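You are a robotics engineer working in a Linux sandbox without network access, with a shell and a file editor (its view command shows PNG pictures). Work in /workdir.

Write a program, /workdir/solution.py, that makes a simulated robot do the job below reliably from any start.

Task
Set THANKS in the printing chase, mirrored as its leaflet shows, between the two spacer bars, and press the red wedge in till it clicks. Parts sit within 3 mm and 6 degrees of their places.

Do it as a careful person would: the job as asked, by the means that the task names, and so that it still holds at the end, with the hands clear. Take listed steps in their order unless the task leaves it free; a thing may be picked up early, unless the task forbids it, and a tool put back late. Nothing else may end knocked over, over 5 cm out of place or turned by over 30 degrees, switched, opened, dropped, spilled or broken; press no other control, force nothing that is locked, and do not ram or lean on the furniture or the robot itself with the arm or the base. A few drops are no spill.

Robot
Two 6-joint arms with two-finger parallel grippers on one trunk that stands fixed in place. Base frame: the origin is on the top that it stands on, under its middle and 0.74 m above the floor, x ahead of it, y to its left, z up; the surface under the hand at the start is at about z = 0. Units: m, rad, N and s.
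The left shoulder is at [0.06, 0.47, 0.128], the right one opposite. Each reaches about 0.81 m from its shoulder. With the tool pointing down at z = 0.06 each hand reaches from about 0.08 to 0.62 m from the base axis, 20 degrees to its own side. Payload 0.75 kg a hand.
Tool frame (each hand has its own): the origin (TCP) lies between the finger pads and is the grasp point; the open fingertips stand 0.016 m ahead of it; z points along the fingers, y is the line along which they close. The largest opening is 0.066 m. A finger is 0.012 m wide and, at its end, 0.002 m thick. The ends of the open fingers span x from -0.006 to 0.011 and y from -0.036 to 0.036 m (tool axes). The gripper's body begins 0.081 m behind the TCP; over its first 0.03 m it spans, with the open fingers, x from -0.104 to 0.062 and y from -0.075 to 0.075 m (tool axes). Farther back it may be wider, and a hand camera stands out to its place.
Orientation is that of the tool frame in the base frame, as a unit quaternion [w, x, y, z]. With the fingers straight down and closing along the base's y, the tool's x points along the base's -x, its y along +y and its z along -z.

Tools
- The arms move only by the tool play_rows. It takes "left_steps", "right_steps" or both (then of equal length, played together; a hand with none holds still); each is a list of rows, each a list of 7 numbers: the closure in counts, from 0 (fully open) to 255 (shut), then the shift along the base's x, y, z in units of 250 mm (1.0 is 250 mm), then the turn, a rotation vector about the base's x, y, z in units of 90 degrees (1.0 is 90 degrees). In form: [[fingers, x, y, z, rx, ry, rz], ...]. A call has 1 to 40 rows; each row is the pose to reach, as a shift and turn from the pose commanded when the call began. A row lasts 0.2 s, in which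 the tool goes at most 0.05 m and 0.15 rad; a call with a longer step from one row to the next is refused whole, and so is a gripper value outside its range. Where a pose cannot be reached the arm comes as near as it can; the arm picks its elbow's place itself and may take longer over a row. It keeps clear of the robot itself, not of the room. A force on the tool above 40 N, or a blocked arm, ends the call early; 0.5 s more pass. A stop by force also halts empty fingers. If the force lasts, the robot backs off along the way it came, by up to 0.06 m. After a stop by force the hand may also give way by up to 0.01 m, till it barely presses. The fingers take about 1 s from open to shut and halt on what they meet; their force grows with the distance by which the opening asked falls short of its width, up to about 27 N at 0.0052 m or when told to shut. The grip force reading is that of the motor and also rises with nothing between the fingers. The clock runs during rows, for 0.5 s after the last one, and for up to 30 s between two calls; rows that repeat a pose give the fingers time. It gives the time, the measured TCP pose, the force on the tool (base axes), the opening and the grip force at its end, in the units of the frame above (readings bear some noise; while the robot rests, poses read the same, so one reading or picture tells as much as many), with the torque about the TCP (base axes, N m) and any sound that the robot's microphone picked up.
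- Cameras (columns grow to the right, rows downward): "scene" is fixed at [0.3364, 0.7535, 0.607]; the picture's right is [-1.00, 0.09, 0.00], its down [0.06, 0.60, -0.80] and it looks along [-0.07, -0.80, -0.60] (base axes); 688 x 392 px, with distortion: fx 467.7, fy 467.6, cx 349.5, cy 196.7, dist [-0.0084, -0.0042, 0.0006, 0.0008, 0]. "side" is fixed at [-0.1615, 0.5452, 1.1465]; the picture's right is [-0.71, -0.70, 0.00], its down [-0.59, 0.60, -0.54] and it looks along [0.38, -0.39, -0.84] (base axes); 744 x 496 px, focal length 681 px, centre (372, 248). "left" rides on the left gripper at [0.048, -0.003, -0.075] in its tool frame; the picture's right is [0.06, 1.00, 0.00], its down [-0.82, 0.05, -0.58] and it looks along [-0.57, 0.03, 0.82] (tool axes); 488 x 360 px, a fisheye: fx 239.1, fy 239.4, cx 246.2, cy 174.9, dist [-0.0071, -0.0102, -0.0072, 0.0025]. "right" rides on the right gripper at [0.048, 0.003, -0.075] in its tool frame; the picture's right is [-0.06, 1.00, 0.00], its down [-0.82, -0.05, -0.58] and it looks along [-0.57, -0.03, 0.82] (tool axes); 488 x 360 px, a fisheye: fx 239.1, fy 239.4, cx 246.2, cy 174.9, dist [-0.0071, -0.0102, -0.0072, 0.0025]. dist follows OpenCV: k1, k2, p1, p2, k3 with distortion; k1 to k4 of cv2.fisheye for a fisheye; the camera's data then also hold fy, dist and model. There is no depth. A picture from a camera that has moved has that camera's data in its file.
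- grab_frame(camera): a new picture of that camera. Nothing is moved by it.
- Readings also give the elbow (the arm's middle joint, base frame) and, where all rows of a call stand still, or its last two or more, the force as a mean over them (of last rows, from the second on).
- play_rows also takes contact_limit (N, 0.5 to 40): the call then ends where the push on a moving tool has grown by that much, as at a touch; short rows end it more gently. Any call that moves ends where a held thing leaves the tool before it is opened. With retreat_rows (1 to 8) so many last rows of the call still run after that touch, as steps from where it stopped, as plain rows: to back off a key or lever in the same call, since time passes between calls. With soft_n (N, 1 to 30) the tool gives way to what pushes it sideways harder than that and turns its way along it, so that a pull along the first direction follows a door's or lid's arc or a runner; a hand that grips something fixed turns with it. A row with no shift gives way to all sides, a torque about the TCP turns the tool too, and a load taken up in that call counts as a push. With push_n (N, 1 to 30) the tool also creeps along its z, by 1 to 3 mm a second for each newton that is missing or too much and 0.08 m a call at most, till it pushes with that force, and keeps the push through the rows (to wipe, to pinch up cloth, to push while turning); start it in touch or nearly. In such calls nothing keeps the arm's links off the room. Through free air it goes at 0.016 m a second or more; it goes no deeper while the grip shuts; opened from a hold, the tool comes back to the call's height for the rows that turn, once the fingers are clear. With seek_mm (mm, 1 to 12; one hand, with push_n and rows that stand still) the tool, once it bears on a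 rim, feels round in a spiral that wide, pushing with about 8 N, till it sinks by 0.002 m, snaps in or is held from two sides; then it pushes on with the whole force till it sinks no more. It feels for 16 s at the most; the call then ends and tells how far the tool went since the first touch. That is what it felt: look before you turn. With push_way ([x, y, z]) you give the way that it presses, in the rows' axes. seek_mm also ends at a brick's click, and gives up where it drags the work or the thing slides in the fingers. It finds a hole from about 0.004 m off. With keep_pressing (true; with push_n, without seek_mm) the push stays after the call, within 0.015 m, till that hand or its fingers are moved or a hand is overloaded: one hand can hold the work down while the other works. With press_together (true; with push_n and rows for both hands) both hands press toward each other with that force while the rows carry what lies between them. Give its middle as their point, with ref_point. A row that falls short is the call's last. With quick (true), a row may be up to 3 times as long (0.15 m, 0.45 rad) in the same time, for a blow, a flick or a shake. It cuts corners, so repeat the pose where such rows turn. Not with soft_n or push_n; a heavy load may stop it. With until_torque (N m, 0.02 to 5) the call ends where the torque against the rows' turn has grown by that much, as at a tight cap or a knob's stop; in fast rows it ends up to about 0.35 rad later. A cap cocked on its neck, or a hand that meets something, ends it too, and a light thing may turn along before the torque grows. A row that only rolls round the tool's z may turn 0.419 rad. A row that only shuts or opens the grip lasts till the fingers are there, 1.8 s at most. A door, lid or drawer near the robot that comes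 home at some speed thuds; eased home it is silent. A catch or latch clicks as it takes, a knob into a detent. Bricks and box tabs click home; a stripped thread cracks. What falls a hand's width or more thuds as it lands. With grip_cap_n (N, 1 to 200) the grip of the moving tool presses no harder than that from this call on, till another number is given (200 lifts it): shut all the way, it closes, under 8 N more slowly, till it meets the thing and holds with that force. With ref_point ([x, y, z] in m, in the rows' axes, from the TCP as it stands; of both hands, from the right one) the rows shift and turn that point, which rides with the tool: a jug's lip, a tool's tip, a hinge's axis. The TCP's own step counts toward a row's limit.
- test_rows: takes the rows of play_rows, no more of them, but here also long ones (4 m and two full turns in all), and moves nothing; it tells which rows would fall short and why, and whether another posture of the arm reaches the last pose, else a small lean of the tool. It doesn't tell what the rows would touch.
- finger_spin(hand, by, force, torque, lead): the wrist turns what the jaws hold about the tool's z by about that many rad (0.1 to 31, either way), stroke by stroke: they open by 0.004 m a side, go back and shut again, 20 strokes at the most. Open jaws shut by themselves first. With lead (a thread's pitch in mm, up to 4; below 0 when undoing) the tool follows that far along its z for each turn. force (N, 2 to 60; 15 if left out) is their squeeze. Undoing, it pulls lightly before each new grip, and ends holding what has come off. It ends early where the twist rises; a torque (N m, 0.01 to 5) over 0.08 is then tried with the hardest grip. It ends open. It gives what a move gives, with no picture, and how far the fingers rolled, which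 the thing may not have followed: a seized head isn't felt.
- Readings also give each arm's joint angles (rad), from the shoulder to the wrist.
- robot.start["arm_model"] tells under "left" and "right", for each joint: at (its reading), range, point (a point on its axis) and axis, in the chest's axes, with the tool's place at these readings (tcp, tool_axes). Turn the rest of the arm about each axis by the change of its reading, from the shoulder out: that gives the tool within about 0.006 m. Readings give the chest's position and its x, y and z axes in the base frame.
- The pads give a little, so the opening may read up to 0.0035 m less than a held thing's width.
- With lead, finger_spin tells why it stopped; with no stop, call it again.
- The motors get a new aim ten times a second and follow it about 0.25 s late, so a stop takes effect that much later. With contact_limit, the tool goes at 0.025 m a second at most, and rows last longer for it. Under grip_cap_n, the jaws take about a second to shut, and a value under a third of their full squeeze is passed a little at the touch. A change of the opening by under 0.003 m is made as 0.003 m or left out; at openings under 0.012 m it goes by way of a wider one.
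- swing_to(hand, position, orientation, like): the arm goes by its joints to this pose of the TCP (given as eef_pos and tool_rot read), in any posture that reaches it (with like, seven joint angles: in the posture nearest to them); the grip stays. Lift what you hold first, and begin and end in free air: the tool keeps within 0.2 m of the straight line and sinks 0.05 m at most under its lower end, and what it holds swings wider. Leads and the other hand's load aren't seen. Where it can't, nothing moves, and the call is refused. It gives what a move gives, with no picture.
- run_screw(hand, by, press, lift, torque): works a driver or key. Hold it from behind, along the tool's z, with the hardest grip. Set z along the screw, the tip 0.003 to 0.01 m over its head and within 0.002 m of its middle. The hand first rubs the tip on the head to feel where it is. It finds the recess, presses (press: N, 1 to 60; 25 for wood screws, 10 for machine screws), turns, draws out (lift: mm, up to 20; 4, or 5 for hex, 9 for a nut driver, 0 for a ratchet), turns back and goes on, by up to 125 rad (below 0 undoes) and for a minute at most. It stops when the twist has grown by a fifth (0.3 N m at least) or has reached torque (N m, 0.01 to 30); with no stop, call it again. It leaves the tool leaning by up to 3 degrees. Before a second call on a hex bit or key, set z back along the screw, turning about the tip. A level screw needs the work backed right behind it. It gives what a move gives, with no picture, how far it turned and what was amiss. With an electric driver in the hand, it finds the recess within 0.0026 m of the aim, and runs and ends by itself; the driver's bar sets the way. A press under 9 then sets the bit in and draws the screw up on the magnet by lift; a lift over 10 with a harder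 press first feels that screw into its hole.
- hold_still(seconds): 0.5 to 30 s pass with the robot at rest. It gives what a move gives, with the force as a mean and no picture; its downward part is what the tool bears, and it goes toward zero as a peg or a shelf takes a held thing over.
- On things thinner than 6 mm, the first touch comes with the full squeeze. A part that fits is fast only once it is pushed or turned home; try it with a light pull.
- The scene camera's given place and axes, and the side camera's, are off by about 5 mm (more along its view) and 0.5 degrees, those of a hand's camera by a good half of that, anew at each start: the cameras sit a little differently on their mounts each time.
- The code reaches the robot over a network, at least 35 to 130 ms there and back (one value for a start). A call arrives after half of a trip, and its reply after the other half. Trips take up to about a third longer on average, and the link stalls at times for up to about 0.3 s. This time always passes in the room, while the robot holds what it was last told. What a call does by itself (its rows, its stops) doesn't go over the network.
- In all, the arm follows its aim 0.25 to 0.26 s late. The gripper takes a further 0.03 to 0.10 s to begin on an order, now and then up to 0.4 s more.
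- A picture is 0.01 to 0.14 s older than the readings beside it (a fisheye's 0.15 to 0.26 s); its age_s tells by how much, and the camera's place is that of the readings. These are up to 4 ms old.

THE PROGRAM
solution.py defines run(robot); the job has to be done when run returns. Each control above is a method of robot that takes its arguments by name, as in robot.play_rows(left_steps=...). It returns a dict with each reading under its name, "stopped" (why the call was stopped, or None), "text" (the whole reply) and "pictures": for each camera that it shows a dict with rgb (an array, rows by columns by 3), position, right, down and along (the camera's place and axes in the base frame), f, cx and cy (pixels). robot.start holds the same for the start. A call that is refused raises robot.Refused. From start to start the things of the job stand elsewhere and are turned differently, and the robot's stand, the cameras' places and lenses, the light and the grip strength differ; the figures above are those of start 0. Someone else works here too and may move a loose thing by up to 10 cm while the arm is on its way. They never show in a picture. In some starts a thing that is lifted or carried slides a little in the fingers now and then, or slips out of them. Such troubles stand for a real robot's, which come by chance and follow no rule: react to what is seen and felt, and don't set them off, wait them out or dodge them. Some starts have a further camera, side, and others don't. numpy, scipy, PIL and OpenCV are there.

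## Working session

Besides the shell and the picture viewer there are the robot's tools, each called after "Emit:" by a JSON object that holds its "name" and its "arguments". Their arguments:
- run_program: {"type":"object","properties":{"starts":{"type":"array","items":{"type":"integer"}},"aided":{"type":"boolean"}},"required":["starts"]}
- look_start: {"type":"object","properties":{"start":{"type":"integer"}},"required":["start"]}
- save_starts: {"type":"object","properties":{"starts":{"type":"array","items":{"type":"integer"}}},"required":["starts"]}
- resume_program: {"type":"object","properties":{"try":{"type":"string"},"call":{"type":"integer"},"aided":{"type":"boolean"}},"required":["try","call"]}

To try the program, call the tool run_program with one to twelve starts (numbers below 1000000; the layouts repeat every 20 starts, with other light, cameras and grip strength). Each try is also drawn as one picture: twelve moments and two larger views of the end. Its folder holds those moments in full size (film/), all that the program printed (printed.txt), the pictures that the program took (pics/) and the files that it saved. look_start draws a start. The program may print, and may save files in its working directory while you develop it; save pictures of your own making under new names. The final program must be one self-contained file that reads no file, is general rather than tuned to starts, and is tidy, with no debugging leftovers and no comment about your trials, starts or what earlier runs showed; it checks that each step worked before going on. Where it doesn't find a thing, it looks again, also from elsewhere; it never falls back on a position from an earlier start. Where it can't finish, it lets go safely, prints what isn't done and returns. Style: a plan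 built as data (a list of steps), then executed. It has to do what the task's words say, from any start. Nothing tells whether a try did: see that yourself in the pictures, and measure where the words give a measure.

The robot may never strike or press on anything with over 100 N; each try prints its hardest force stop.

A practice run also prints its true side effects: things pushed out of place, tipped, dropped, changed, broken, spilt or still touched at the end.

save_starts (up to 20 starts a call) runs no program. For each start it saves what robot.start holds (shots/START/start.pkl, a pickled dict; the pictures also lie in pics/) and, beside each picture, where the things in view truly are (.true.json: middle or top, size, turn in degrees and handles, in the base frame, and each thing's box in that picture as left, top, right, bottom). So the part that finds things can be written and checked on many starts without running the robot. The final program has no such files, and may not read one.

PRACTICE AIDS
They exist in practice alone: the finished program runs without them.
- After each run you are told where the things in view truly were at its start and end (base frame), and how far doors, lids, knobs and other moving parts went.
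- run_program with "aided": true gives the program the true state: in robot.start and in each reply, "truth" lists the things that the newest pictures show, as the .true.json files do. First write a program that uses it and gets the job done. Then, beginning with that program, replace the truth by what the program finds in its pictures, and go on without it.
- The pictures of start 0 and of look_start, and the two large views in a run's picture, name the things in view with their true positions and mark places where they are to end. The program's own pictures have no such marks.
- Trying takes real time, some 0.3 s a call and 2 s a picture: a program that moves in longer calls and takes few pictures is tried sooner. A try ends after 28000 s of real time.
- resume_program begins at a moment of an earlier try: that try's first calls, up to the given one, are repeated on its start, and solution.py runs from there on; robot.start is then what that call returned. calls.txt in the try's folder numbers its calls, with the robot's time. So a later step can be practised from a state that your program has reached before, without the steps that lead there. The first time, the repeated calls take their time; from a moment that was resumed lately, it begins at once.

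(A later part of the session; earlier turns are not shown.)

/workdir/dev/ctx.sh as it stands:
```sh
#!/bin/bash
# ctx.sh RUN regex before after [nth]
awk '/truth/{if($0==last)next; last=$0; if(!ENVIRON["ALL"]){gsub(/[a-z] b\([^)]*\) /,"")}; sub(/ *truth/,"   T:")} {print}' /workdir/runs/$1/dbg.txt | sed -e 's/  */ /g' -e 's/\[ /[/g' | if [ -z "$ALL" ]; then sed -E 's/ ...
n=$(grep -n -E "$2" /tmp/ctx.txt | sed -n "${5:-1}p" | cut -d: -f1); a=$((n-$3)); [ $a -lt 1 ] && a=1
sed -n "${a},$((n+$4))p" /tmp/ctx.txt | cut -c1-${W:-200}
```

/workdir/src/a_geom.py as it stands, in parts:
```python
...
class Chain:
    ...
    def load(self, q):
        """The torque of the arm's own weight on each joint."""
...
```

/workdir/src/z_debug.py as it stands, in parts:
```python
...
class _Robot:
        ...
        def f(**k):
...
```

```bash
cd /workdir; NOT=' T:' W=250 dev/ctx.sh 019_start7 '> insert' 8 22 | sed -E 's/ err \[[^]]*\] \[[^]]*\]//'; echo;  NOT=' T:' W=250 dev/ctx.sh 019_start6 "> insert \('bar" 6 22 2| sed -E 's/ err \[[^]]*\] \[[^]]*\]//'
```

```text
 c55 mv r 3 (313.2 -261.0 43.2 y175.0 t0.1) F [0.7 0.2 3.1] w 26.1 
 c56 v19 bar 0.85/144 (345.6 -263.7 3.0 y-5.0 t0.0)
 c57 mv r 3 (313.8 -259.5 28.0 y175.0 t0.1) F [1.5 -0.2 3. ] w 26.1 
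 c58 mv r 1 (313.2 -259.1 30.6 y175.0 t0.3) F [4.4 5.1 -2.5] w 26.1 
 c59 mv r 1 (311.7 -260.4 28.4 y175.2 t0.2) F [1. 1.9 3.3] w 26.1 
 c60 mv r 1 (311.2 -261.9 26.3 y175.2 t0.6) F [-5.2 -3.4 0.5] w 26.1 
 c61 still 255 {} w 12.8 (311.6 -261.9 26.2 y175.3 t0.7) [-4.9 -2.2 -0.5]
 c62 mv r 6 (311.7 -263.4 68.3 y175.4 t0.8) F [0.3 1.4 -5.1] w 12.8 HELD bar d [-16 0 1] tilt 0 est 0
> insert ('bar', 'right')
 c63 mv r 13 (329.8 -193.8 67.4 y-137.0 t0.8) F [-5.4 -6. -0.3] w 12.8 HELD bar d [-9 -15 1] tilt 0 est 0
 c64 mv r 13 (370.0 -124.7 70.1 y-89.7 t0.6) F [-5.2 -6.7 -1.1] w 12.8 HELD bar d [6 -21 1] tilt 0 est 0
 c65 v20 bar 0.83/124 (-34.3 -0.1 23.0 y180.0 t0.7) =(35.6 -2.2 46.7 y90.2 t0.2)
 c65 v20 chase 0.95/278 [335.17 -89.81 0.33] | bar 0.83/124 (-34.3 -0.1 23.0 y180.0 t0.7) =(36.7 -2.1 46.5 y89.8 t0.2)
 c66 mv r 5 (371.1 -121.9 50.2 y-90.0 t0.5) F [1.1 0.7 2.5] w 12.8 HELD bar d [5 -21 2] tilt 1 est 0
 c67 mv r 1 (369.9 -123.0 47.6 y-90.1 t0.5) F [6.7 7.8 -1.2] w 12.8 HELD bar d [5 -21 2] tilt 1 est 0
 c68 mv r 1 (369.7 -123.0 47.6 y-89.7 t0.5) F [5.8 5.2 -2. ] w 12.8 HELD bar d [4 -21 2] tilt 1 est 0
 c69 v21 bar 0.82/124 (-34.3 -0.1 22.9 y-179.9 t0.7) =(36.2 -0.4 24.8 y89.9 t0.2)
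 c69 v21 chase 0.85/285 [335.42 -89.79 0.21] | bar 0.81/124 (-34.3 -0.1 22.9 y-179.9 t0.7) =(35.3 -0.4 24.8 y90.2 t0.2)
 c70 mv r 1 (369.1 -123.0 47.4 y-89.6 t0.6) F [7. 6.6 -0.9] w 12.8 HELD bar d [5 -21 2] tilt 1 est 0
 c71 mv r 1 (368.7 -123.5 46.8 y-89.8 t0.5) F [6.2 6.1 -1.8] w 12.8 HELD bar d [5 -22 1] tilt 1 est 0
 c72 mv r 4 (368.9 -123.2 40.4 y-89.4 t1.1) F [1.4 1.9 5.9] w 12.8 HELD bar d [6 -21 0] tilt 2 est 1
 c73 mv r 2 (368.4 -123.6 40.0 y-89.6 t0.9) F [-2.9 -3.7 4.4] w 12.8 HELD bar d [5 -22 1] tilt 2 est 1
 c74 v22 bar 0.80/124 (-34.3 -0.2 23.1 y-179.8 t0.5) =(34.8 -0.7 17.0 y90.0 t0.6)
 c74 v22 chase 0.82/314 [335.4 -89.84 0.15] | bar 0.80/124 (-34.3 -0.2 23.0 y-179.8 t0.5) =(34.8 -0.5 17.2 y90.1 t0.6)
 c75 mv r 2 (368.9 -123.1 38.9 y-89.2 t0.7) F [-7.4 -5.8 3.5] w 12.8 HELD bar d [5 -21 1] tilt 3 est 0
 c76 mv r 2 (370.5 -122.3 39.0 y-89.0 t0.6) F [-6.7 -6.3 3.1] w 12.8 HELD bar d [6 -21 1] tilt 3 est 0
> release (35.0 1.9 16.1 y90.6 t0.4)
 c77 still 186 {} w 17.7 (371.5 -123.0 37.2 y-89.2 t0.3) [-6.9 -5.6 1. ]
 c78 mv r 4 (372.2 -124.3 62.9 y-89.6 t0.3) F [-0.5 -0.3 -4.2] w 17.7 
 c79 still 0 {} w 66.1 (372.9 -124.2 65.3 y-89.4 t0.4) [-1.9 -1.5 -3. ]
 c80 v23 bar 0.82/149 (36.9 1.9 12.1 y90.5 t0.0) | chase 0.85/454 [335.54 -89.99 0.16]

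 c371 mv r 3 (324.5 -322.8 27.3 y169.4 t0.9) F [1.8 0.1 2.1] w 25.7 
 c372 mv r 1 (324.7 -322.4 29.2 y169.3 t0.2) F [4.8 1. -2.1] w 25.7 
 c373 mv r 1 (325.7 -322.1 26.5 y169.2 t0.3) F [-2.2 -2.6 1.9] w 25.7 
 c374 mv r 1 (325.8 -321.1 29.7 y169.5 t0.3) F [0.7 0. -2.5] w 25.7 
 c375 still 255 {} w 12.8 (325.9 -321.0 29.9 y169.5 t0.3) [0. -1.2 0.4]
 c376 mv r 6 (323.4 -320.6 71.8 y169.3 t0.1) F [-0.1 0.5 -4.3] w 12.8 HELD bar d [-28 8 0] tilt 0 est 0
> insert ('bar', 'right')
 c377 mv r 14 (317.5 -222.4 71.0 y-140.6 t0.5) F [-4.7 -3.6 0.2] w 12.8 HELD bar d [-23 -15 1] tilt 1 est 1
 c378 mv r 14 (316.3 -125.3 71.4 y-90.2 t0.7) F [-3.9 -6.3 -0.6] w 12.8 HELD bar d [-1 -26 0] tilt 1 est 0
 c379 v74 bar 0.72/126 (-32.2 -0.1 27.0 y-179.9 t0.4) =(-23.1 0.1 44.3 y89.9 t0.4)
 c379 v74 bar 1.00/68 (38.6 0.2 9.7 y90.6 t0.8) | chase 0.77/208 [338.59 -91.83 -0.28] | bar 0.72/125 (-32.2 -0.1 27.2 y-179.9 t0.4) =(-23.5 -1.1 45.2 y90.0 t0.4)
 c379 v74 bar 1.00/68 (38.6 0.2 9.7 y90.5 t0.8) | chase 0.77/207 [338.6 -91.82 -0.28] | bar 0.72/125 (-32.2 -0.1 27.2 y-179.9 t0.4) =(-23.5 -1.2 45.2 y89.9 t0.4)
 c379 v74 bar 1.00/68 (38.6 0.2 9.7 y90.5 t0.8) | chase 0.78/207 [338.59 -91.81 -0.27] | bar 0.72/125 (-32.2 -0.1 27.2 y-179.9 t0.4) =(-23.5 -1.2 45.2 y89.9 t0.4)
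 c380 mv r 5 (316.6 -123.8 53.8 y-90.0 t0.7) F [-0.3 0.5 1.5] w 12.8 HELD bar d [0 -26 -1] tilt 0 est 0
 c381 mv r 1 (316.1 -123.9 51.7 y-89.9 t0.7) F [1.3 0.1 2.6] w 12.8 HELD bar d [0 -26 -1] tilt 0 est 0
 c382 v75 bar 0.75/124 (-32.2 -0.1 27.2 y-179.9 t0.7) =(-23.3 1.2 24.7 y90.3 t0.2)
 c382 v75 bar 0.97/62 (39.5 0.0 9.7 y90.0 t0.9) | chase 0.59/200 [338.7 -91.88 -0.3 ] | bar 0.75/124 (-32.2 -0.1 27.2 y-179.9 t0.7) =(-23.6 1.3 24.7 y90.3 t0.2)
 c382 v75 bar 1.00/62 (39.2 0.0 9.6 y90.5 t0.9) | chase 0.59/200 [338.72 -91.89 -0.29] | bar 0.75/124 (-32.2 -0.1 27.2 y-179.9 t0.7) =(-23.6 1.4 24.7 y90.3 t0.2)
 c382 v75 bar 1.00/62 (39.2 0.0 9.6 y90.5 t0.9) | chase 0.59/200 [338.72 -91.89 -0.29] | bar 0.75/124 (-32.2 -0.1 27.2 y-179.9 t0.7) =(-23.6 1.4 24.7 y90.3 t0.2)
 c382 v75 bar 1.00/63 (39.3 -0.2 9.6 y90.6 t0.9) | bar 0.75/124 (-32.2 -0.1 27.2 y-179.9 t0.7) =(-23.5 1.2 24.8 y90.3 t0.1)
 c383 mv r 1 (315.7 -124.0 50.4 y-90.0 t0.6) F [0.5 1.4 2.6] w 12.8 HELD bar d [0 -25 -1] tilt 0 est 0
 c384 mv r 3 (315.9 -123.7 44.4 y-90.0 t0.7) F [0.8 1. 4.7] w 12.8 HELD bar d [0 -26 -1] tilt 3 est 0
 c385 mv r 1 (316.0 -123.6 43.8 y-90.0 t0.9) F [1. 2. 7.3] w 12.8 HELD bar d [0 -26 0] tilt 3 est 0
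 c386 v76 bar 0.72/124 (-32.1 -0.2 28.1 y-179.8 t1.3) =(-23.2 1.6 16.3 y90.1 t0.5)
 c386 v76 bar 0.95/37 (39.1 -0.0 9.6 y90.4 t0.9) | chase 0.65/237 [338.68 -91.94 -0.32] | bar 0.72/124 (-32.1 -0.2 28.1 y-179.8 t1.3) =(-23.2 1.8 16.2 y90.2 t0.5)
 c386 v76 bar 0.95/37 (39.1 -0.0 9.6 y90.4 t0.9) | chase 0.65/237 [338.69 -91.95 -0.32] | bar 0.72/124 (-32.1 -0.2 28.1 y-179.8 t1.3) =(-23.2 1.9 16.2 y90.2 t0.5)
> release (-23.2 1.9 16.2 y90.2 t0.5)
 c387 still 186 {} w 17.8 (315.7 -123.3 42.4 y-89.9 t0.9) [0.7 1.5 2.1]
 c388 mv r 3 (315.0 -124.1 65.1 y-89.8 t0.8) F [0.4 2.3 -2.9] w 17.8 
```

```bash
cd /workdir; grep -n "bar [01]\.[0-9]*/" runs/019_start7/dbg.txt | head -8 | sed -E 's/[SKNAHTER] [01]\.[0-9]+\/[0-9]+ \([^)]*\) \| //g' | cut -c1-220; python - <<'E'
import cv2,numpy as np
ims=[cv2.imread(f'/workdir/runs/019_start7/v{n:03d}.jpg') for n in (16,17,18,20)]
cv2.imwrite('/workdir/tmp/a.png',cv2.resize(np.vstack([np.hstack(ims[:2]),np.hstack(ims[2:])]),None,fx=.75,fy=.75,interpolation=cv2.INTER_AREA))
E
```

```text
96:   c45 v16 bar 0.97/144 (322.9 -309.2 3.3 y-5.0 t0.0) | bar 0.73/223 (326.4 -262.9 3.2 y-5.0 t0.0) | wedge 0.93/15 (318.2 -355.9 2.6 y173.2 t0.0)
102:   c48 v17 wedge 0.99/77 (318.0 -357.2 3.5 y174.7 t0.1) | bar 0.84/200 (345.6 -264.2 2.8 y-4.9 t0.1)
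114:   c53 v18 bar 0.84/144 (345.7 -263.5 3.2 y-5.0 t0.0)
120:   c56 v19 bar 0.85/144 (345.6 -263.7 3.0 y-5.0 t0.0)
139:   c65 v20 bar 0.83/124 (-34.3 -0.1 23.0 y180.0 t0.7) =(35.6 -2.2 46.7 y90.2 t0.2)
140:   c65 v20 chase 0.95/278 [335.17 -89.81   0.33] | bar 0.83/124 (-34.3 -0.1 23.0 y180.0 t0.7) =(36.7 -2.1 46.5 y89.8 t0.2)
148:   c69 v21 bar 0.82/124 (-34.3 -0.1 22.9 y-179.9 t0.7) =(36.2 -0.4 24.8 y89.9 t0.2)
149:   c69 v21 chase 0.85/285 [335.42 -89.79   0.21] | bar 0.81/124 (-34.3 -0.1 22.9 y-179.9 t0.7) =(35.3 -0.4 24.8 y90.2 t0.2)
```

View /workdir/tmp/a.png

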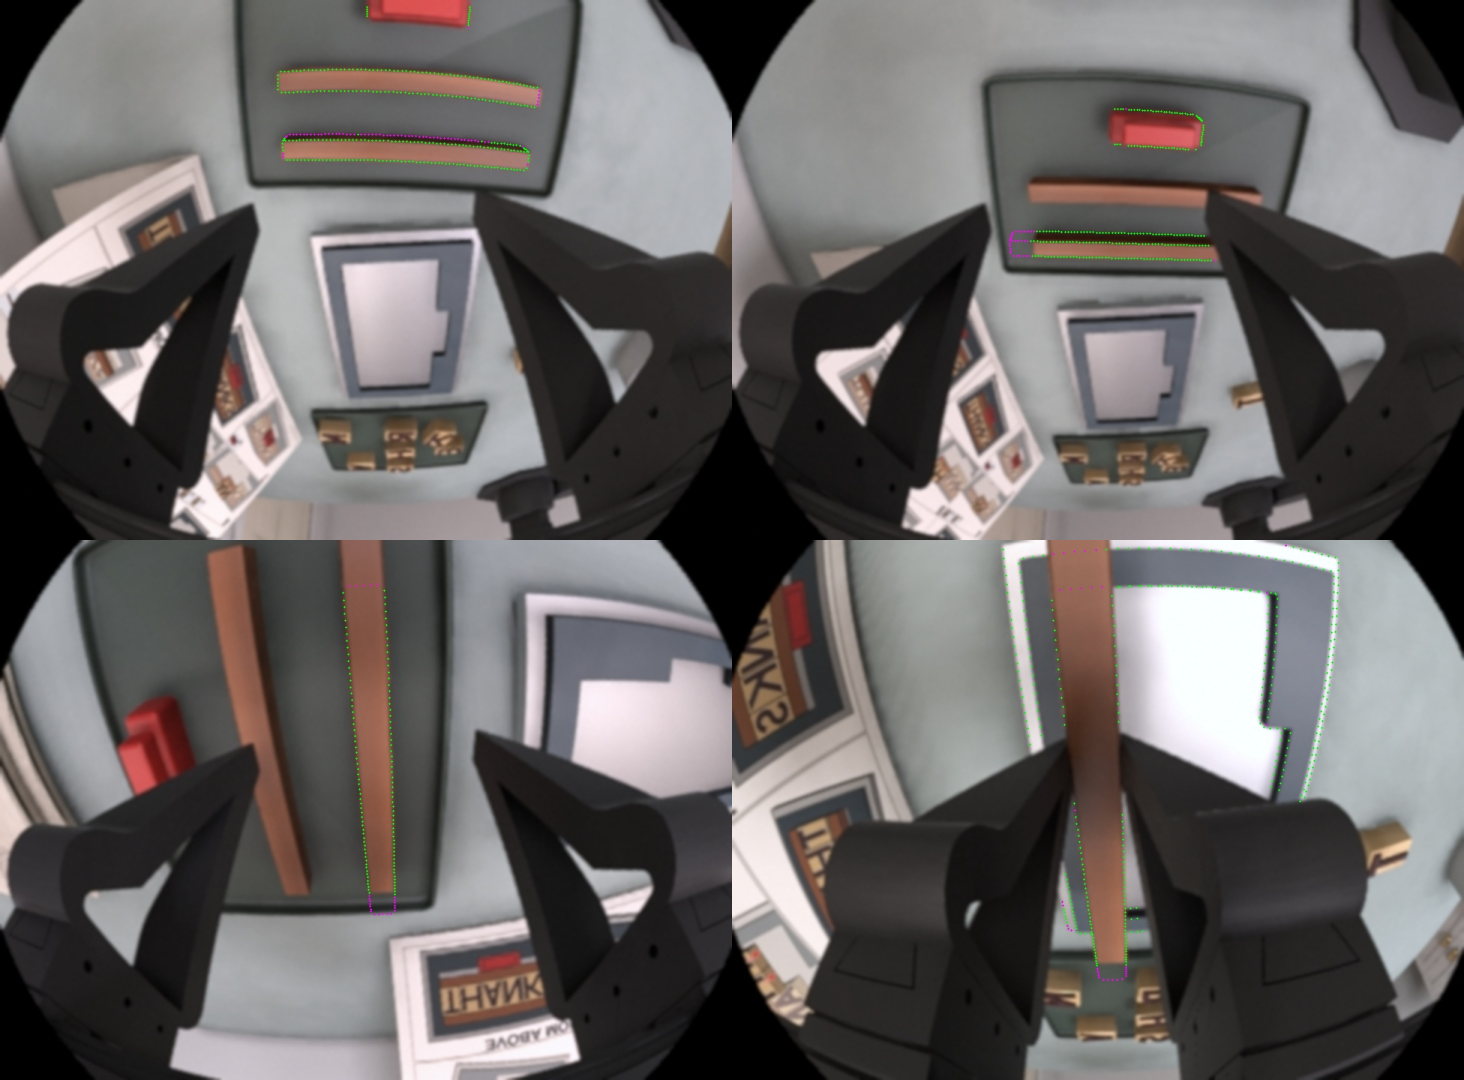

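```bash
cd /workdir; f() { sed -E 's/ err \[([^]]*)\] \[[^]]*\]/ e[\1]/; s/chase \[0.34.*//; s/bar [01]\.[0-9]+\/[0-9]+ \([^)]*\) \| //g'; }; NOT=' T:' dev/ctx.sh 019_start7 'wedge was missed' 16 0 | f; echo; NOT=' T:' dev/ctx.sh 019_start9 'wedge was missed' 13 0 | f; echo; W=260 dev/ctx.sh 019_start2 'did not click' 14 30 | f
```

```text
 c394 still 0 {} w 65.5 (312.5 -124.5 63.9 y-90.3 t0.5) [0.8 1.1 -4.2]
 c395 mv r 13 (317.1 -240.6 78.4 y-138.3 t0.7) e[0.21 0.01 3.71] F [6.1 3.9 -0.1] w 65.5 
 c396 mv r 13 (323.3 -356.0 86.0 y173.8 t0.3) e[2.04 0.65 0.53] F [4.3 2.5 -0.9] w 65.5 
 c397 v78 wedge 1.00/70 (317.5 -355.8 0.7 y175.1 t0.0)
 c398 still 155 {} w 25.5 (323.1 -356.5 86.3 y173.6 t0.1) [4.8 1.7 -0.3]
 c399 mv r 4 (321.2 -356.8 56.2 y174.5 t0.4) e[0.06 -0.64 -1.95] F [1.9 0. 2.3] w 25.5 
 c400 v79 wedge 0.88/95 (318.8 -355.9 2.1 y174.6 t0.0)
 c401 mv r 1 (319.3 -357.2 55.3 y174.5 t1.1) e[-3.09 -0.93 -3.31] F [-1.3 -1.8 -2.2] w 25.5 
 c402 mv r 1 (321.0 -356.1 59.7 y174.6 t0.0) e[-1.39 0.15 1.13] F [1.5 0.3 -3.9] w 25.5 
 c403 mv r 1 (320.4 -356.5 56.8 y174.9 t0.6) e[-1.99 -0.25 -1.84] F [-5. -1.7 0.1] w 25.5 
 c404 mv r 3 (323.7 -355.2 44.8 y174.8 t0.1) e[1.32 1.01 0.22] F [0.8 1. 2.2] w 25.5 
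 c405 mv r 1 (324.4 -356.0 46.1 y174.5 t0.3) e[2.03 0.3 1.5 ] F [5.3 2.9 -2. ] w 25.5 
 c406 mv r 1 (324.0 -355.5 45.6 y174.4 t0.5) e[1.62 0.72 0.97] F [6.2 1.8 -1.2] w 25.5 
 c407 mv r 1 (322.0 -356.4 42.4 y174.8 t0.2) e[-0.37 -0.1 -2.19] F [1.8 -0.1 2.5] w 25.5 
 c408 still 255 {} w 18.8 (321.6 -356.6 42.3 y175.0 t0.3) [-0.3 1.1 3.6]
 c409 still 155 {} w 25.8 (321.6 -356.5 41.9 y175.0 t0.3) [0.5 0.8 2.9]
!! SETBACK wedge was missed

 c417 mv r 13 (316.1 -197.9 78.5 y-136.3 t1.2) e[-0.06 2.66 1.67] F [5.2 6.4 -0.7] w 66.0 
 c418 mv r 13 (318.7 -327.0 87.0 y176.5 t0.3) e[1.75 0.03 1.47] F [4.2 4. 0.1] w 66.0 
 c419 v81 wedge 1.00/70 (313.7 -326.8 -0.0 y-3.3 t0.0)
 c420 still 155 {} w 26.0 (318.7 -327.1 87.6 y176.3 t0.6) [5.1 3. -0.4]
 c421 mv r 4 (318.6 -327.9 55.3 y176.3 t0.3) e[1.28 -0.92 -2.19] F [1.4 -0.2 3.9] w 26.0 
 c422 mv r 1 (318.0 -327.9 59.3 y176.5 t0.5) e[0.69 -0.9 1.81] F [5.8 2.6 -1.6] w 26.0 
 c423 v82 wedge 0.99/85 (314.5 -326.8 1.9 y-3.2 t0.0)
 c424 mv r 3 (316.8 -327.1 43.2 y176.8 t0.0) e[-1.3 -0.13 -1.19] F [1. 0. 2.4] w 26.0 
 c425 mv r 1 (316.0 -327.8 41.0 y176.8 t0.6) e[-2.11 -0.84 -3.31] F [-3.7 -2.1 -0.3] w 26.0 
 c426 mv r 1 (316.6 -327.3 44.5 y176.9 t0.1) e[-1.5 -0.33 0.11] F [-1.3 0.3 -5.1] w 26.0 
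 c427 mv r 1 (316.6 -327.5 41.9 y177.1 t0.7) e[-1.52 -0.52 -2.42] F [-5.4 -1.8 0. ] w 26.0 
 c428 still 255 {} w 18.7 (317.5 -327.3 42.1 y177.3 t0.7) [-5.6 -1.4 -0.6]
 c429 still 155 {} w 25.7 (317.7 -327.1 42.2 y177.1 t0.6) [-4.6 -1.6 0.2]
!! SETBACK wedge was missed

 T: spa(37 1 20 y90 t0) spa(-19 1 20 y90 t0) loc(-36 -1 39 y90 t0) 
 c363 mv r 1 (305.4 17.5 64.5 y-90.3 t0.3) e[-1.12 0.38 -1. ] F [-3.7 -7.7 -1. ] w 12.8 HELD wedge d [-1 -4 0] tilt 0 est 0
 c364 v71 wedge 0.61/54 (6.3 -0.3 40.7 y-0.5 t0.5) =(-35.2 -2.4 24.1 y-89.7 t0.2)
 c364 v71 wedge 0.76/38 (4.6 0.1 45.5 y-0.4 t3.2) =(-35.6 -0.7 19.3 y-89.8 t3.1)
 c364 v71 wedge 0.86/51 (3.5 0.3 44.3 y-0.3 t0.3) =(-35.8 0.4 20.4 y-89.9 t0.1)
 c364 v71 chase 0.67/144 [340.46 12.15 -0.21] | wedge 0.87/55 (3.6 0.3 44.1 y-0.1 t0.3) =(-35.8 0.2 20.8 y-90.1 t0.1)
 c364 v71 chase 0.72/145 [340.52 12.11 -0.19] | wedge 0.86/56 (3.6 0.3 44.1 y-0.1 t0.3) =(-35.8 0.3 20.8 y-90.1 t0.0)
 T: spa(37 1 20 y90 t0) spa(-18 1 20 y90 t0) loc(-35 -3 39 y90 t1) 
 c365 mv r 1 (306.1 16.3 64.6 y-90.3 t0.6) e[-0.98 0.44 -1.97] F [-5. -10.1 -0.6] w 12.8 HELD wedge d [-1 -6 1] tilt 1 est 0
 T: spa(37 1 20 y90 t0) spa(-18 1 20 y90 t0) loc(-36 -4 40 y90 t1) 
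 c366 mv r 1 (306.0 15.6 65.4 y-90.3 t0.9) e[-1.12 -0.35 -1.23] F [-6.5 -11. -2. ] w 12.8 HELD wedge d [-1 -6 2] tilt 1 est 1
 !! c367 play_rows None {'the right tool went since the first touch': [-0.0018, 0.0001, -0.0001]}
 T: spa(37 1 20 y90 t0) spa(-17 1 20 y90 t0) loc(-34 1 30 y91 t2) 
 c367 still 255 {'push_n': 25, 'seek_mm': 3} w 12.8 (305.8 20.0 55.7 y-89.1 t2.0) [3.3 -10. 10.9]
!! SETBACK the wedge did not click
>> step 12 lock ((-32.6, 0),) call 367
> insert ('wedge', 'right')
 T: spa(37 1 20 y90 t0) spa(-17 1 20 y90 t0) loc(-68 9 46 y93 t2) 
 c368 mv r 5 (272.5 29.1 71.6 y-86.3 t1.6) e[-33.34 9.04 -19.12] F [-1.7 -3.6 -4.5] w 13.0 HELD wedge d [0 -6 1] tilt 2 est 1
 T: spa(37 1 20 y90 t0) spa(-17 1 20 y90 t0) loc(-58 9 50 y92 t2) 
 c369 mv r 5 (282.3 28.7 76.1 y-87.0 t0.9) e[-23.51 8.6 -14.56] F [2.1 5.6 -2.4] w 13.0 HELD wedge d [0 -6 1] tilt 2 est 1
 T: spa(37 1 20 y90 t0) spa(-17 1 20 y90 t0) loc(-49 7 58 y92 t3) 
 c370 mv r 4 (290.8 26.3 83.9 y-87.7 t1.1) e[-15.01 6.23 -6.77] F [4.2 9.1 -2. ] w 13.0 HELD wedge d [0 -6 1] tilt 3 est 1
 T: spa(37 1 20 y90 t0) spa(-17 1 20 y90 t0) loc(-51 0 59 y90 t1) 
 c371 mv r 1 (290.7 18.8 84.9 y-89.6 t0.8) e[-7.69 2.82 -5.21] F [3.5 9.7 -1.4] w 13.0 HELD wedge d [-1 -5 1] tilt 1 est 1
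 c372 v72 wedge 1.00/58 (3.8 -0.3 43.7 y-0.0 t0.6) =(-50.4 0.9 41.4 y-89.3 t0.4)
 c372 v72 chase 0.67/143 [340.44 11.64 -0.13] | wedge 1.00/57 (3.7 -0.3 43.7 y-0.0 t0.6) =(-50.3 1.5 41.5 y-89.4 t0.4)
 c372 v72 chase 0.69/150 [340.51 11.64 -0.11] | wedge 1.00/58 (3.8 -0.3 43.7 y-0.0 t0.6) =(-50.3 1.5 41.5 y-89.4 t0.3)
 T: spa(37 1 20 y90 t0) spa(-17 1 20 y90 t0) loc(-49 -1 39 y90 t1) 
 c373 mv r 5 (292.0 18.2 65.0 y-89.8 t0.6) e[-5.88 2.34 -1.63] F [1.4 2. 2.5] w 13.0 HELD wedge d [-1 -5 1] tilt 1 est 0
 T: spa(37 1 20 y90 t0) spa(-17 1 20 y90 t0) loc(-46 -3 39 y90 t1) 
 c374 mv r 2 (294.5 16.4 64.5 y-89.8 t0.7) e[-3.4 0.55 -2.12] F [-2. -4.4 0.6] w 13.0 HELD wedge d [0 -5 1] tilt 1 est 0
 T: spa(37 1 20 y90 t0) spa(-17 1 20 y90 t0) loc(-45 -5 39 y90 t1) 
 c375 mv r 1 (295.8 14.4 64.9 y-89.8 t1.1) e[-2.06 -1.44 -1.78] F [-6.2 -11.7 -2.4] w 13.0 HELD wedge d [-1 -5 1] tilt 1 est 1
 c376 v73 wedge 1.00/56 (3.9 -0.3 43.3 y0.1 t0.9) =(-45.4 -3.2 22.0 y-89.8 t0.2)
 c376 v73 chase 0.69/131 [340.53 11.81 -0.11] | wedge 0.62/56 (4.3 -0.4 42.8 y-0.0 t0.8) =(-45.4 -3.8 22.0 y-89.6 t0.4)
 c376 v73 chase 0.72/152 [340.62 11.79 -0.11] | wedge 1.00/56 (3.9 -0.3 43.3 y0.1 t0.9) =(-45.6 -3.4 21.4 y-89.8 t0.3)
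 T: spa(37 1 20 y90 t0) spa(-17 1 20 y90 t0) loc(-36 -4 40 y90 t2) 
 c377 mv r 5 (305.7 15.4 64.8 y-89.6 t1.5) e[-2.5 -0.88 -1.41] F [-6.5 -12.5 -0.9] w 13.0 HELD wedge d [-1 -5 1] tilt 2 est 1
 T: spa(37 1 20 y90 t0) spa(-17 1 20 y90 t0) loc(-35 -4 38 y90 t2) 
 c378 mv r 1 (305.8 15.7 63.1 y-89.7 t1.6) e[-2.4 -0.6 -3.13] F [-5.6 -12.9 -1.9] w 13.0 HELD wedge d [0 -5 1] tilt 2 est 1
 c379 mv r 1 (306.7 15.3 63.3 y-89.6 t1.6) e[-0.21 -1.02 -2.95] F [1.4 3.3 -3.2] w 13.0 HELD wedge d [-1 -5 1] tilt 2 est 1
 T: spa(37 1 20 y90 t0) spa(-17 1 20 y90 t0) loc(-34 -3 39 y89 t1) 
 c380 mv r 1 (307.4 16.2 64.2 y-90.0 t1.1) e[0.53 -0.13 -1.98] F [5.3 10.9 -0.7] w 13.0 HELD wedge d [-1 -5 1] tilt 1 est 0
 c381 v74 wedge 0.92/52 (3.3 -0.1 44.0 y0.4 t1.1) =(-34.3 -1.0 20.2 y-90.4 t0.2)
```

```bash
cd /workdir; f() { sed -E 's/ err \[([^]]*)\] \[[^]]*\]/ e[\1]/; s/chase \[0.34.*//; s/bar [01]\.[0-9]+\/[0-9]+ \([^)]*\) \| //g'; }; for s in 0 1 2 4 6 7 9; do echo == $s; awk '/truth/{t=$0} /push_n/{sub(/.*spa\(/,"spa(",t); sub(/chase.*/,"",t); print "   before",b,"after",t; print} /mv/{b=t; sub(/.*spa\(/,"spa(",b); sub(/chase.*/,"",b)} /!! c.*(touch|heard)/{print}' runs/019_start$s/dbg.txt | sed -e 's/  */ /g' -e "s/'the right tool went since the first touch'//; s/; the commanded pose is now the measured one//g; s/'stopped in row.*//" | cut -c1-200; done; W=300 dev/ctx.sh 019_start1 'bar did not go in' 16 0 | f
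```

```text
== 0
 !! c356 play_rows None {: [0.0001, -0.0003, -0.002]}
 before spa(-16 0 20 y90 t0) loc(-34 1 40 y-91 t4) after spa(-16 0 20 y90 t0) loc(-34 3 33 y-90 t9) 
 c356 still 255 {'push_n': 25, 'seek_mm': 3} w 12.9 (308.0 16.2 59.6 y-90.3 t5.5) [-4.9 -4.4 5.8]
 !! c374 play_rows stopped in row 10 (right hand): it sank and bears again, or is held from two sides {: [-0.0011, 0.001, -0.004], 'heard': 'snap', 
 before spa(-16 0 20 y90 t0) loc(-34 -2 40 y-91 t7) after spa(-16 0 20 y90 t0) loc(-34 0 29 y-90 t0) 
 c374 still 255 {'push_n': 25, 'seek_mm': 3} w 12.9 (307.1 14.9 54.6 y-89.7 t5.1) [-2.8 -3.1 -2.1]
== 1
 !! c402 play_rows None {: [0.0005, 0.0001, -0.0003]}
 before spa(-16 1 20 y90 t0) loc(-34 -2 42 y89 t5) after spa(-17 1 20 y90 t0) loc(-34 1 31 y90 t4) 
 c402 still 255 {'push_n': 25, 'seek_mm': 3} w 12.7 (298.7 19.3 53.0 y-89.0 t4.6) [-6.7 -9.2 13.4]
 !! c449 play_rows None {'the left tool went since the first touch': [0.0, 0.0, -0.0006]}
 before spa(-18 0 19 y90 t92) loc(-36 2 39 y90 t0) after spa(-17 0 19 y90 t91) loc(-35 -1 35 y90 t0) 
 c449 still 255 {'push_n': 25, 'seek_mm': 3} w 12.7 (298.2 5.3 58.7 y91.2 t2.0) [-5.9 7.8 8.7]
 !! c496 play_rows None {'the left tool went since the first touch': [-0.0002, 0.0003, -0.0005]}
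 before spa(-17 0 19 y90 t90) loc(-35 1 40 y-90 t1) after spa(-17 0 19 y90 t90) loc(-36 -7 36 y-90 t3) 
 c496 still 255 {'push_n': 25, 'seek_mm': 3} w 12.9 (297.4 -0.4 60.4 y91.1 t4.1) [ 6.1 -12.3 8.6]
 !! c509 play_rows None {'the left tool went since the first touch': [-0.0002, 0.0001, -0.0006]}
 before spa(-17 0 19 y90 t90) loc(-36 3 37 y-89 t1) after spa(-17 0 20 y90 t91) loc(-35 1 35 y-90 t1) 
 c509 still 255 {'push_n': 25, 'seek_mm': 3} w 12.9 (297.7 7.1 58.5 y91.7 t3.7) [ 3.5 -11.2 8.4]
== 2
 !! c367 play_rows None {: [-0.0018, 0.0001, -0.0001]}
 before spa(-18 1 20 y90 t0) loc(-36 -4 40 y90 t1) after spa(-17 1 20 y90 t0) loc(-34 1 30 y91 t2) 
 c367 still 255 {'push_n': 25, 'seek_mm': 3} w 12.8 (305.8 20.0 55.7 y-89.1 t2.0) [ 3.3 -10. 10.9]
 !! c384 play_rows None {: [0.0002, 0.0002, -0.0002]}
 before spa(-17 1 20 y90 t0) loc(-35 -5 39 y89 t2) after spa(-17 1 20 y90 t0) loc(-34 1 30 y90 t0) 
 c384 still 255 {'push_n': 25, 'seek_mm': 3} w 12.8 (307.4 19.7 55.4 y-89.9 t0.2) [ 0.4 3.8 12.6]
 !! c399 play_rows None {: [-0.0019, 0.0003, 0.0]}
 before spa(-17 1 20 y90 t0) loc(-35 -2 39 y90 t2) after spa(-17 1 20 y90 t0) loc(-35 1 30 y91 t3) 
 c399 still 255 {'push_n': 25, 'seek_mm': 3} w 12.8 (305.4 20.1 55.6 y-88.8 t1.9) [ 2.3 -13.4 11.5]
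 !! c415 play_rows None {: [0.0002, 0.0002, -0.0001]}
 before spa(-17 1 20 y90 t0) loc(-35 -4 41 y90 t3) after spa(-17 1 20 y90 t0) loc(-34 1 30 y90 t2) 
 c415 still 255 {'push_n': 25, 'seek_mm': 3} w 12.8 (307.3 20.1 55.0 y-89.5 t1.4) [ 2.2 6.6 13. ]
 !! c433 play_rows None {: [-0.0001, 0.0002, -0.0001]}
 before spa(-17 1 20 y90 t0) loc(-34 -2 40 y90 t2) after spa(-17 1 20 y90 t0) loc(-34 1 30 y90 t1) 
 c433 still 255 {'push_n': 25, 'seek_mm': 3} w 12.8 (307.0 19.8 55.1 y-89.6 t1.1) [ 0.7 5.4 11.2]
 !! c449 play_rows None {: [0.0002, 0.0003, -0.0001]}
 before spa(-17 1 20 y90 t0) loc(-35 -2 38 y90 t2) after spa(-17 1 20 y90 t0) loc(-34 1 30 y90 t1) 
 c449 still 255 {'push_n': 25, 'seek_mm': 3} w 12.8 (306.9 19.9 55.1 y-89.5 t1.1) [ 1.5 7.7 12.9]
== 4
 !! c363 play_rows stopped in row 10 (right hand): it sank and bears again, or is held from two sides {: [-0.0006, -0.0013, -0.0063], 'heard': 'snap', 
 before spa(-16 0 20 y90 t0) loc(-34 -2 40 y90 t1) after spa(-16 0 20 y90 t0) loc(-34 0 29 y90 t0) 
 c363 still 255 {'push_n': 25, 'seek_mm': 3} w 12.8 (308.3 -32.3 52.6 y-89.7 t0.5) [-0.7 0.1 0.3]
== 6
 !! c419 play_rows stopped in row 10 (right hand): it sank and bears again, or is held from two sides {: [-0.0004, -0.0017, -0.0066], 'heard': 'snap', 
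 before spa(-18 -26 25 y89 t3) loc(-35 1 38 y89 t4) after spa(-17 -26 25 y90 t3) loc(-34 0 29 y89 t0) 
 c419 still 255 {'push_n': 25, 'seek_mm': 3} w 13.0 (305.6 -87.5 52.3 y-90.6 t4.4) [0.1 1.6 0.7]
== 7
 !! c441 play_rows stopped in row 10 (right hand): it sank and bears again, or is held from two sides {: [-0.0006, -0.0004, -0.0052], 'heard': 'snap', 
 before spa(-16 0 20 y90 t0) loc(-34 -1 38 y88 t2) after spa(-16 0 20 y90 t0) loc(-34 0 29 y89 t0) 
 c441 still 255 {'push_n': 25, 'seek_mm': 3} w 12.8 (300.0 -84.7 52.8 y-91.1 t2.2) [-1. -0.6 -0.5]
== 9
 !! c465 play_rows stopped in row 10 (right hand): it sank and bears again, or is held from two sides {: [-0.0006, -0.0015, -0.0061], 'heard': 'snap', 
 before spa(-16 1 24 y90 t2) loc(-34 0 42 y89 t1) after spa(-17 1 20 y90 t0) loc(-34 0 29 y90 t0) 
 c465 still 255 {'push_n': 25, 'seek_mm': 3} w 13.0 (302.6 -39.0 52.2 y-90.6 t1.5) [0.7 1.3 1.9]
> insert ('bar', 'right')
 c280 mv r 13 (301.7 -114.1 69.1 y-136.2 t0.4) e[-0.96 -0.87 -1.57] F [-4.8 -7.3 -0.5] w 12.7 HELD bar d [7 -2 -2] tilt 5 est 0
 T: spa(37 1 20 y90 t0) spa(-21 -1 52 y89 t5) 
 c281 mv r 13 (311.2 -20.6 70.8 y-89.6 t0.2) e[1.58 -0.91 0.35] F [-5.9 -9.1 -1.3] w 12.7 HELD bar d [9 -2 -2] tilt 5 est 0
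 c282 v62 bar 0.66/124 (-31.3 -0.5 24.8 y-179.7 t0.8) =(-19.9 -1.8 46.1 y89.3 t0.8)
 c282 v62 chase 0.86/233 [332.08 11.65 0.72] | bar 0.66/124 (-31.3 -0.5 24.8 y-179.7 t0.8) =(-20.3 -1.3 46.0 y89.5 t0.8)
 c282 v62 chase 0.86/233 [332.08 11.65 0.72] | bar 0.66/124 (-31.3 -0.5 24.8 y-179.7 t0.8) =(-20.3 -1.3 46.0 y89.5 t0.8)
 T: spa(37 1 20 y90 t0) spa(-22 4 40 y90 t1) 
 c283 mv r 5 (310.8 -16.5 55.9 y-88.9 t1.3) e[1.78 3.8 7.53] F [1.4 2. 6.9] w 12.7 HELD bar d [7 -1 0] tilt 1 est 1
 T: spa(37 1 20 y90 t0) spa(-22 4 41 y90 t5) 
 c284 mv r 2 (310.0 -16.3 53.2 y-89.0 t1.6) e[0.98 4. 4.82] F [2.8 3.5 5.9] w 12.7 HELD bar d [8 -2 4] tilt 5 est 1
 T: spa(37 1 20 y90 t0) spa(-22 4 41 y90 t8) 
 c285 mv r 2 (310.3 -16.6 51.6 y-89.0 t1.7) e[1.29 3.61 3.32] F [3.2 4.8 6.3] w 12.7 HELD bar d [8 -1 5] tilt 8 est 1
 c286 v63 bar 0.83/124 (-31.6 -0.5 23.4 y-179.7 t0.5) =(-20.9 3.6 28.9 y90.0 t2.3)
 c286 v63 chase 0.73/218 [332.15 11.61 0.72] | bar 0.80/123 (-31.6 -0.4 23.7 y-179.7 t0.4) =(-21.2 3.6 29.0 y90.1 t2.1)
 c286 v63 chase 0.72/218 [332.15 11.61 0.72] | bar 0.80/123 (-31.6 -0.4 23.7 y-179.7 t0.4) =(-21.2 3.6 28.9 y90.1 t2.1)
!! SETBACK bar did not go in
```

```bash
cd /workdir; grep -h "wedge [01]\.[0-9]*/.*=(" runs/019_start0/dbg.txt | sed -E 's/.*(c[0-9]+ v[0-9]+).*(wedge.*)/\1 \2/' | cut -c1-140; grep "HELD wedge" runs/019_start0/dbg.txt | sed -E 's/ *(c[0-9]+).*HELD/\1/' | awk '{printf "%s; ", $0}'; python - <<'E'
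import cv2,numpy as np,pickle
L=pickle.load(open('/workdir/runs/019_start0/log.pkl','rb'))
vs=[i for i,v in enumerate(L['views']) if any(p[0]=='wedge' and p[1] in('left','right') for f in v.get('fits',[]) for p in f['parts'])]
print(vs)
ims=[cv2.imread(f'/workdir/runs/019_start0/v{n:03d}.jpg')[100:560,260:720] for n in vs[:3]]
raw=[cv2.resize(L['views'][n]['pic']['rgb'][50:280,130:360,::-1],None,fx=2,fy=2,interpolation=cv2.INTER_CUBIC) for n in vs[:3]]
cv2.imwrite('/workdir/tmp/a.png',np.vstack([np.hstack(ims),np.hstack(raw)]))
E
```

```text
c344 v70 wedge 0.66/56 (4.0 0.1 45.7 y-0.3 t0.2) =(-41.6 -0.6 45.0 y-89.6 t0.1)
c344 v70 wedge 0.68/56 (4.0 0.2 45.7 y-0.3 t0.2) =(-41.7 0.0 45.5 y-89.6 t0.0)
c347 v71 wedge 0.60/58 (3.2 -0.0 43.2 y-0.8 t0.3) =(-41.8 0.1 24.0 y-89.0 t0.5)
c347 v71 wedge 0.84/64 (4.8 -0.6 42.1 y-0.3 t3.4) =(-41.3 -1.4 25.1 y-89.5 t3.7)
c347 v71 wedge 0.81/63 (4.8 -0.9 42.1 y0.1 t3.4) =(-41.3 -1.7 25.2 y-89.8 t3.7)
c353 v72 wedge 0.74/62 (4.7 -0.3 42.3 y-1.0 t3.5) =(-35.2 -1.5 22.3 y-88.9 t0.4)
c353 v72 wedge 0.74/62 (4.7 -0.3 42.3 y-1.0 t3.6) =(-35.1 -1.9 22.5 y-88.8 t0.5)
c353 v72 wedge 0.74/62 (4.7 -0.3 42.3 y-1.0 t3.5) =(-35.2 -1.8 22.4 y-88.9 t0.5)
c361 v73 wedge 0.84/67 (2.2 -0.0 44.1 y-0.7 t3.6) =(-37.0 -2.0 43.0 y-90.9 t0.6)
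c361 v73 wedge 0.85/67 (2.2 -0.0 44.1 y-0.7 t3.6) =(-36.8 -1.6 42.9 y-90.9 t0.5)
c361 v73 wedge 0.87/67 (2.3 -0.0 44.1 y-0.7 t3.6) =(-36.9 -1.6 42.8 y-91.0 t0.5)
c365 v74 wedge 0.72/64 (2.7 -0.1 43.6 y-0.8 t3.5) =(-39.0 -2.4 22.7 y-90.4 t0.4)
c365 v74 wedge 0.73/64 (2.7 -0.1 43.6 y-0.8 t3.5) =(-39.0 -2.6 22.7 y-90.4 t0.3)
c365 v74 wedge 0.72/64 (2.7 -0.1 43.6 y-0.8 t3.5) =(-39.1 -2.6 22.6 y-90.3 t0.4)
c371 v75 wedge 0.78/63 (2.5 -0.2 44.0 y-0.5 t3.6) =(-33.2 -2.0 22.4 y-90.4 t0.5)
c371 v75 wedge 0.70/61 (2.6 -0.2 43.8 y-0.6 t3.6) =(-33.3 -2.2 23.0 y-90.2 t0.5)
c371 v75 wedge 0.73/63 (2.5 -0.2 43.9 y-0.6 t3.6) =(-33.4 -2.1 22.8 y-90.2 t0.5)
c371 v75 wedge 0.75/63 (2.5 -0.2 43.9 y-0.6 t3.6) =(-33.4 -2.2 22.8 y-90.3 t0.5)
c375 v76 wedge 0.58/55 (5.7 -1.1 41.9 y-1.1 t3.7) =(-33.2 1.1 12.5 y-88.9 t2.0)
c375 v76 wedge 0.74/53 (9.1 -0.7 38.6 y-0.4 t8.4) =(-33.6 -2.6 15.4 y-89.6 t3.6)
c375 v76 wedge 0.79/53 (9.1 -0.7 38.9 y-0.4 t9.2) =(-33.6 -2.5 15.1 y-89.7 t4.3)
c375 v76 wedge 0.75/53 (9.2 -0.7 38.6 y-0.4 t8.3) =(-33.6 -2.6 15.5 y-89.6 t3.4)
c375 v76 wedge 0.86/63 (7.3 -0.9 42.6 y1.3 t22.4) =(-33.3 -0.4 11.6 y-91.3 t17.4)
c375 v76 wedge 0.87/62 (7.4 -0.8 42.4 y1.5 t22.5) =(-33.2 -1.0 11.7 y-91.5 t17.4)
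c375 v76 wedge 0.86/64 (7.3 -0.8 42.6 y1.5 t22.5) =(-33.3 -0.9 11.4 y-91.5 t17.4)
c341 wedge d [-6 -2  2] tilt 1 est 0; c342 wedge d [-3 -2  1] tilt 0 est 0; c343 wedge d [-2 -1  2] tilt 1 est 0; c345 wedge d [-1 -2  2] tilt 1 est 0; c346 wedge d [-1 -2  3] tilt 1 est 0; c348 wedge d [-2 -2 -1] tilt 4 est 0; c349 wedge d [-3 -2 -1] tilt 4 est 0; c350 wedge d [-2 -2 -1] tilt 3 est 1; c351 wedge d [-2 -1 -1] tilt 4 est 0; c352 wedge d [-1 -2 -2] tilt 4 est 0; c354 wedge d [-2 -2 -1] tilt 4 est 0; c355 wedge d [-2 -2 -1] tilt 4 est 1; c357 wedge d [-2 -1  0] tilt 7 est 0; c358 wedge d [-2 -1 -1] tilt 8 est 0; c359 wedge d [-2 -1 -1] tilt 8 est 1; c360 wedge d [-2  0 -1] tilt 7 est 1; c362 wedge d [-2 -4  1] tilt 7 est 0; c363 wedge d [-2 -4  1] tilt 7 est 0; c364 wedge d [-1 -4  1] tilt 7 est 0; c366 wedge d [-1 -3  1] tilt 7 est 0; c367 wedge d [-2 -3  1] tilt 7 est 0; c368 wedge d [-1 -4  1] tilt 7 est 1; c369 wedge d [-2 -3  0] tilt 7 est 0; c370 wedge d [-1 -3  1] tilt 7 est 1; c372 wedge d [-1 -4  1] tilt 7 est 0; c373 wedge d [-1 -3  1] tilt 7 est 0; [70, 71, 72, 73, 74, 75, 76]
```

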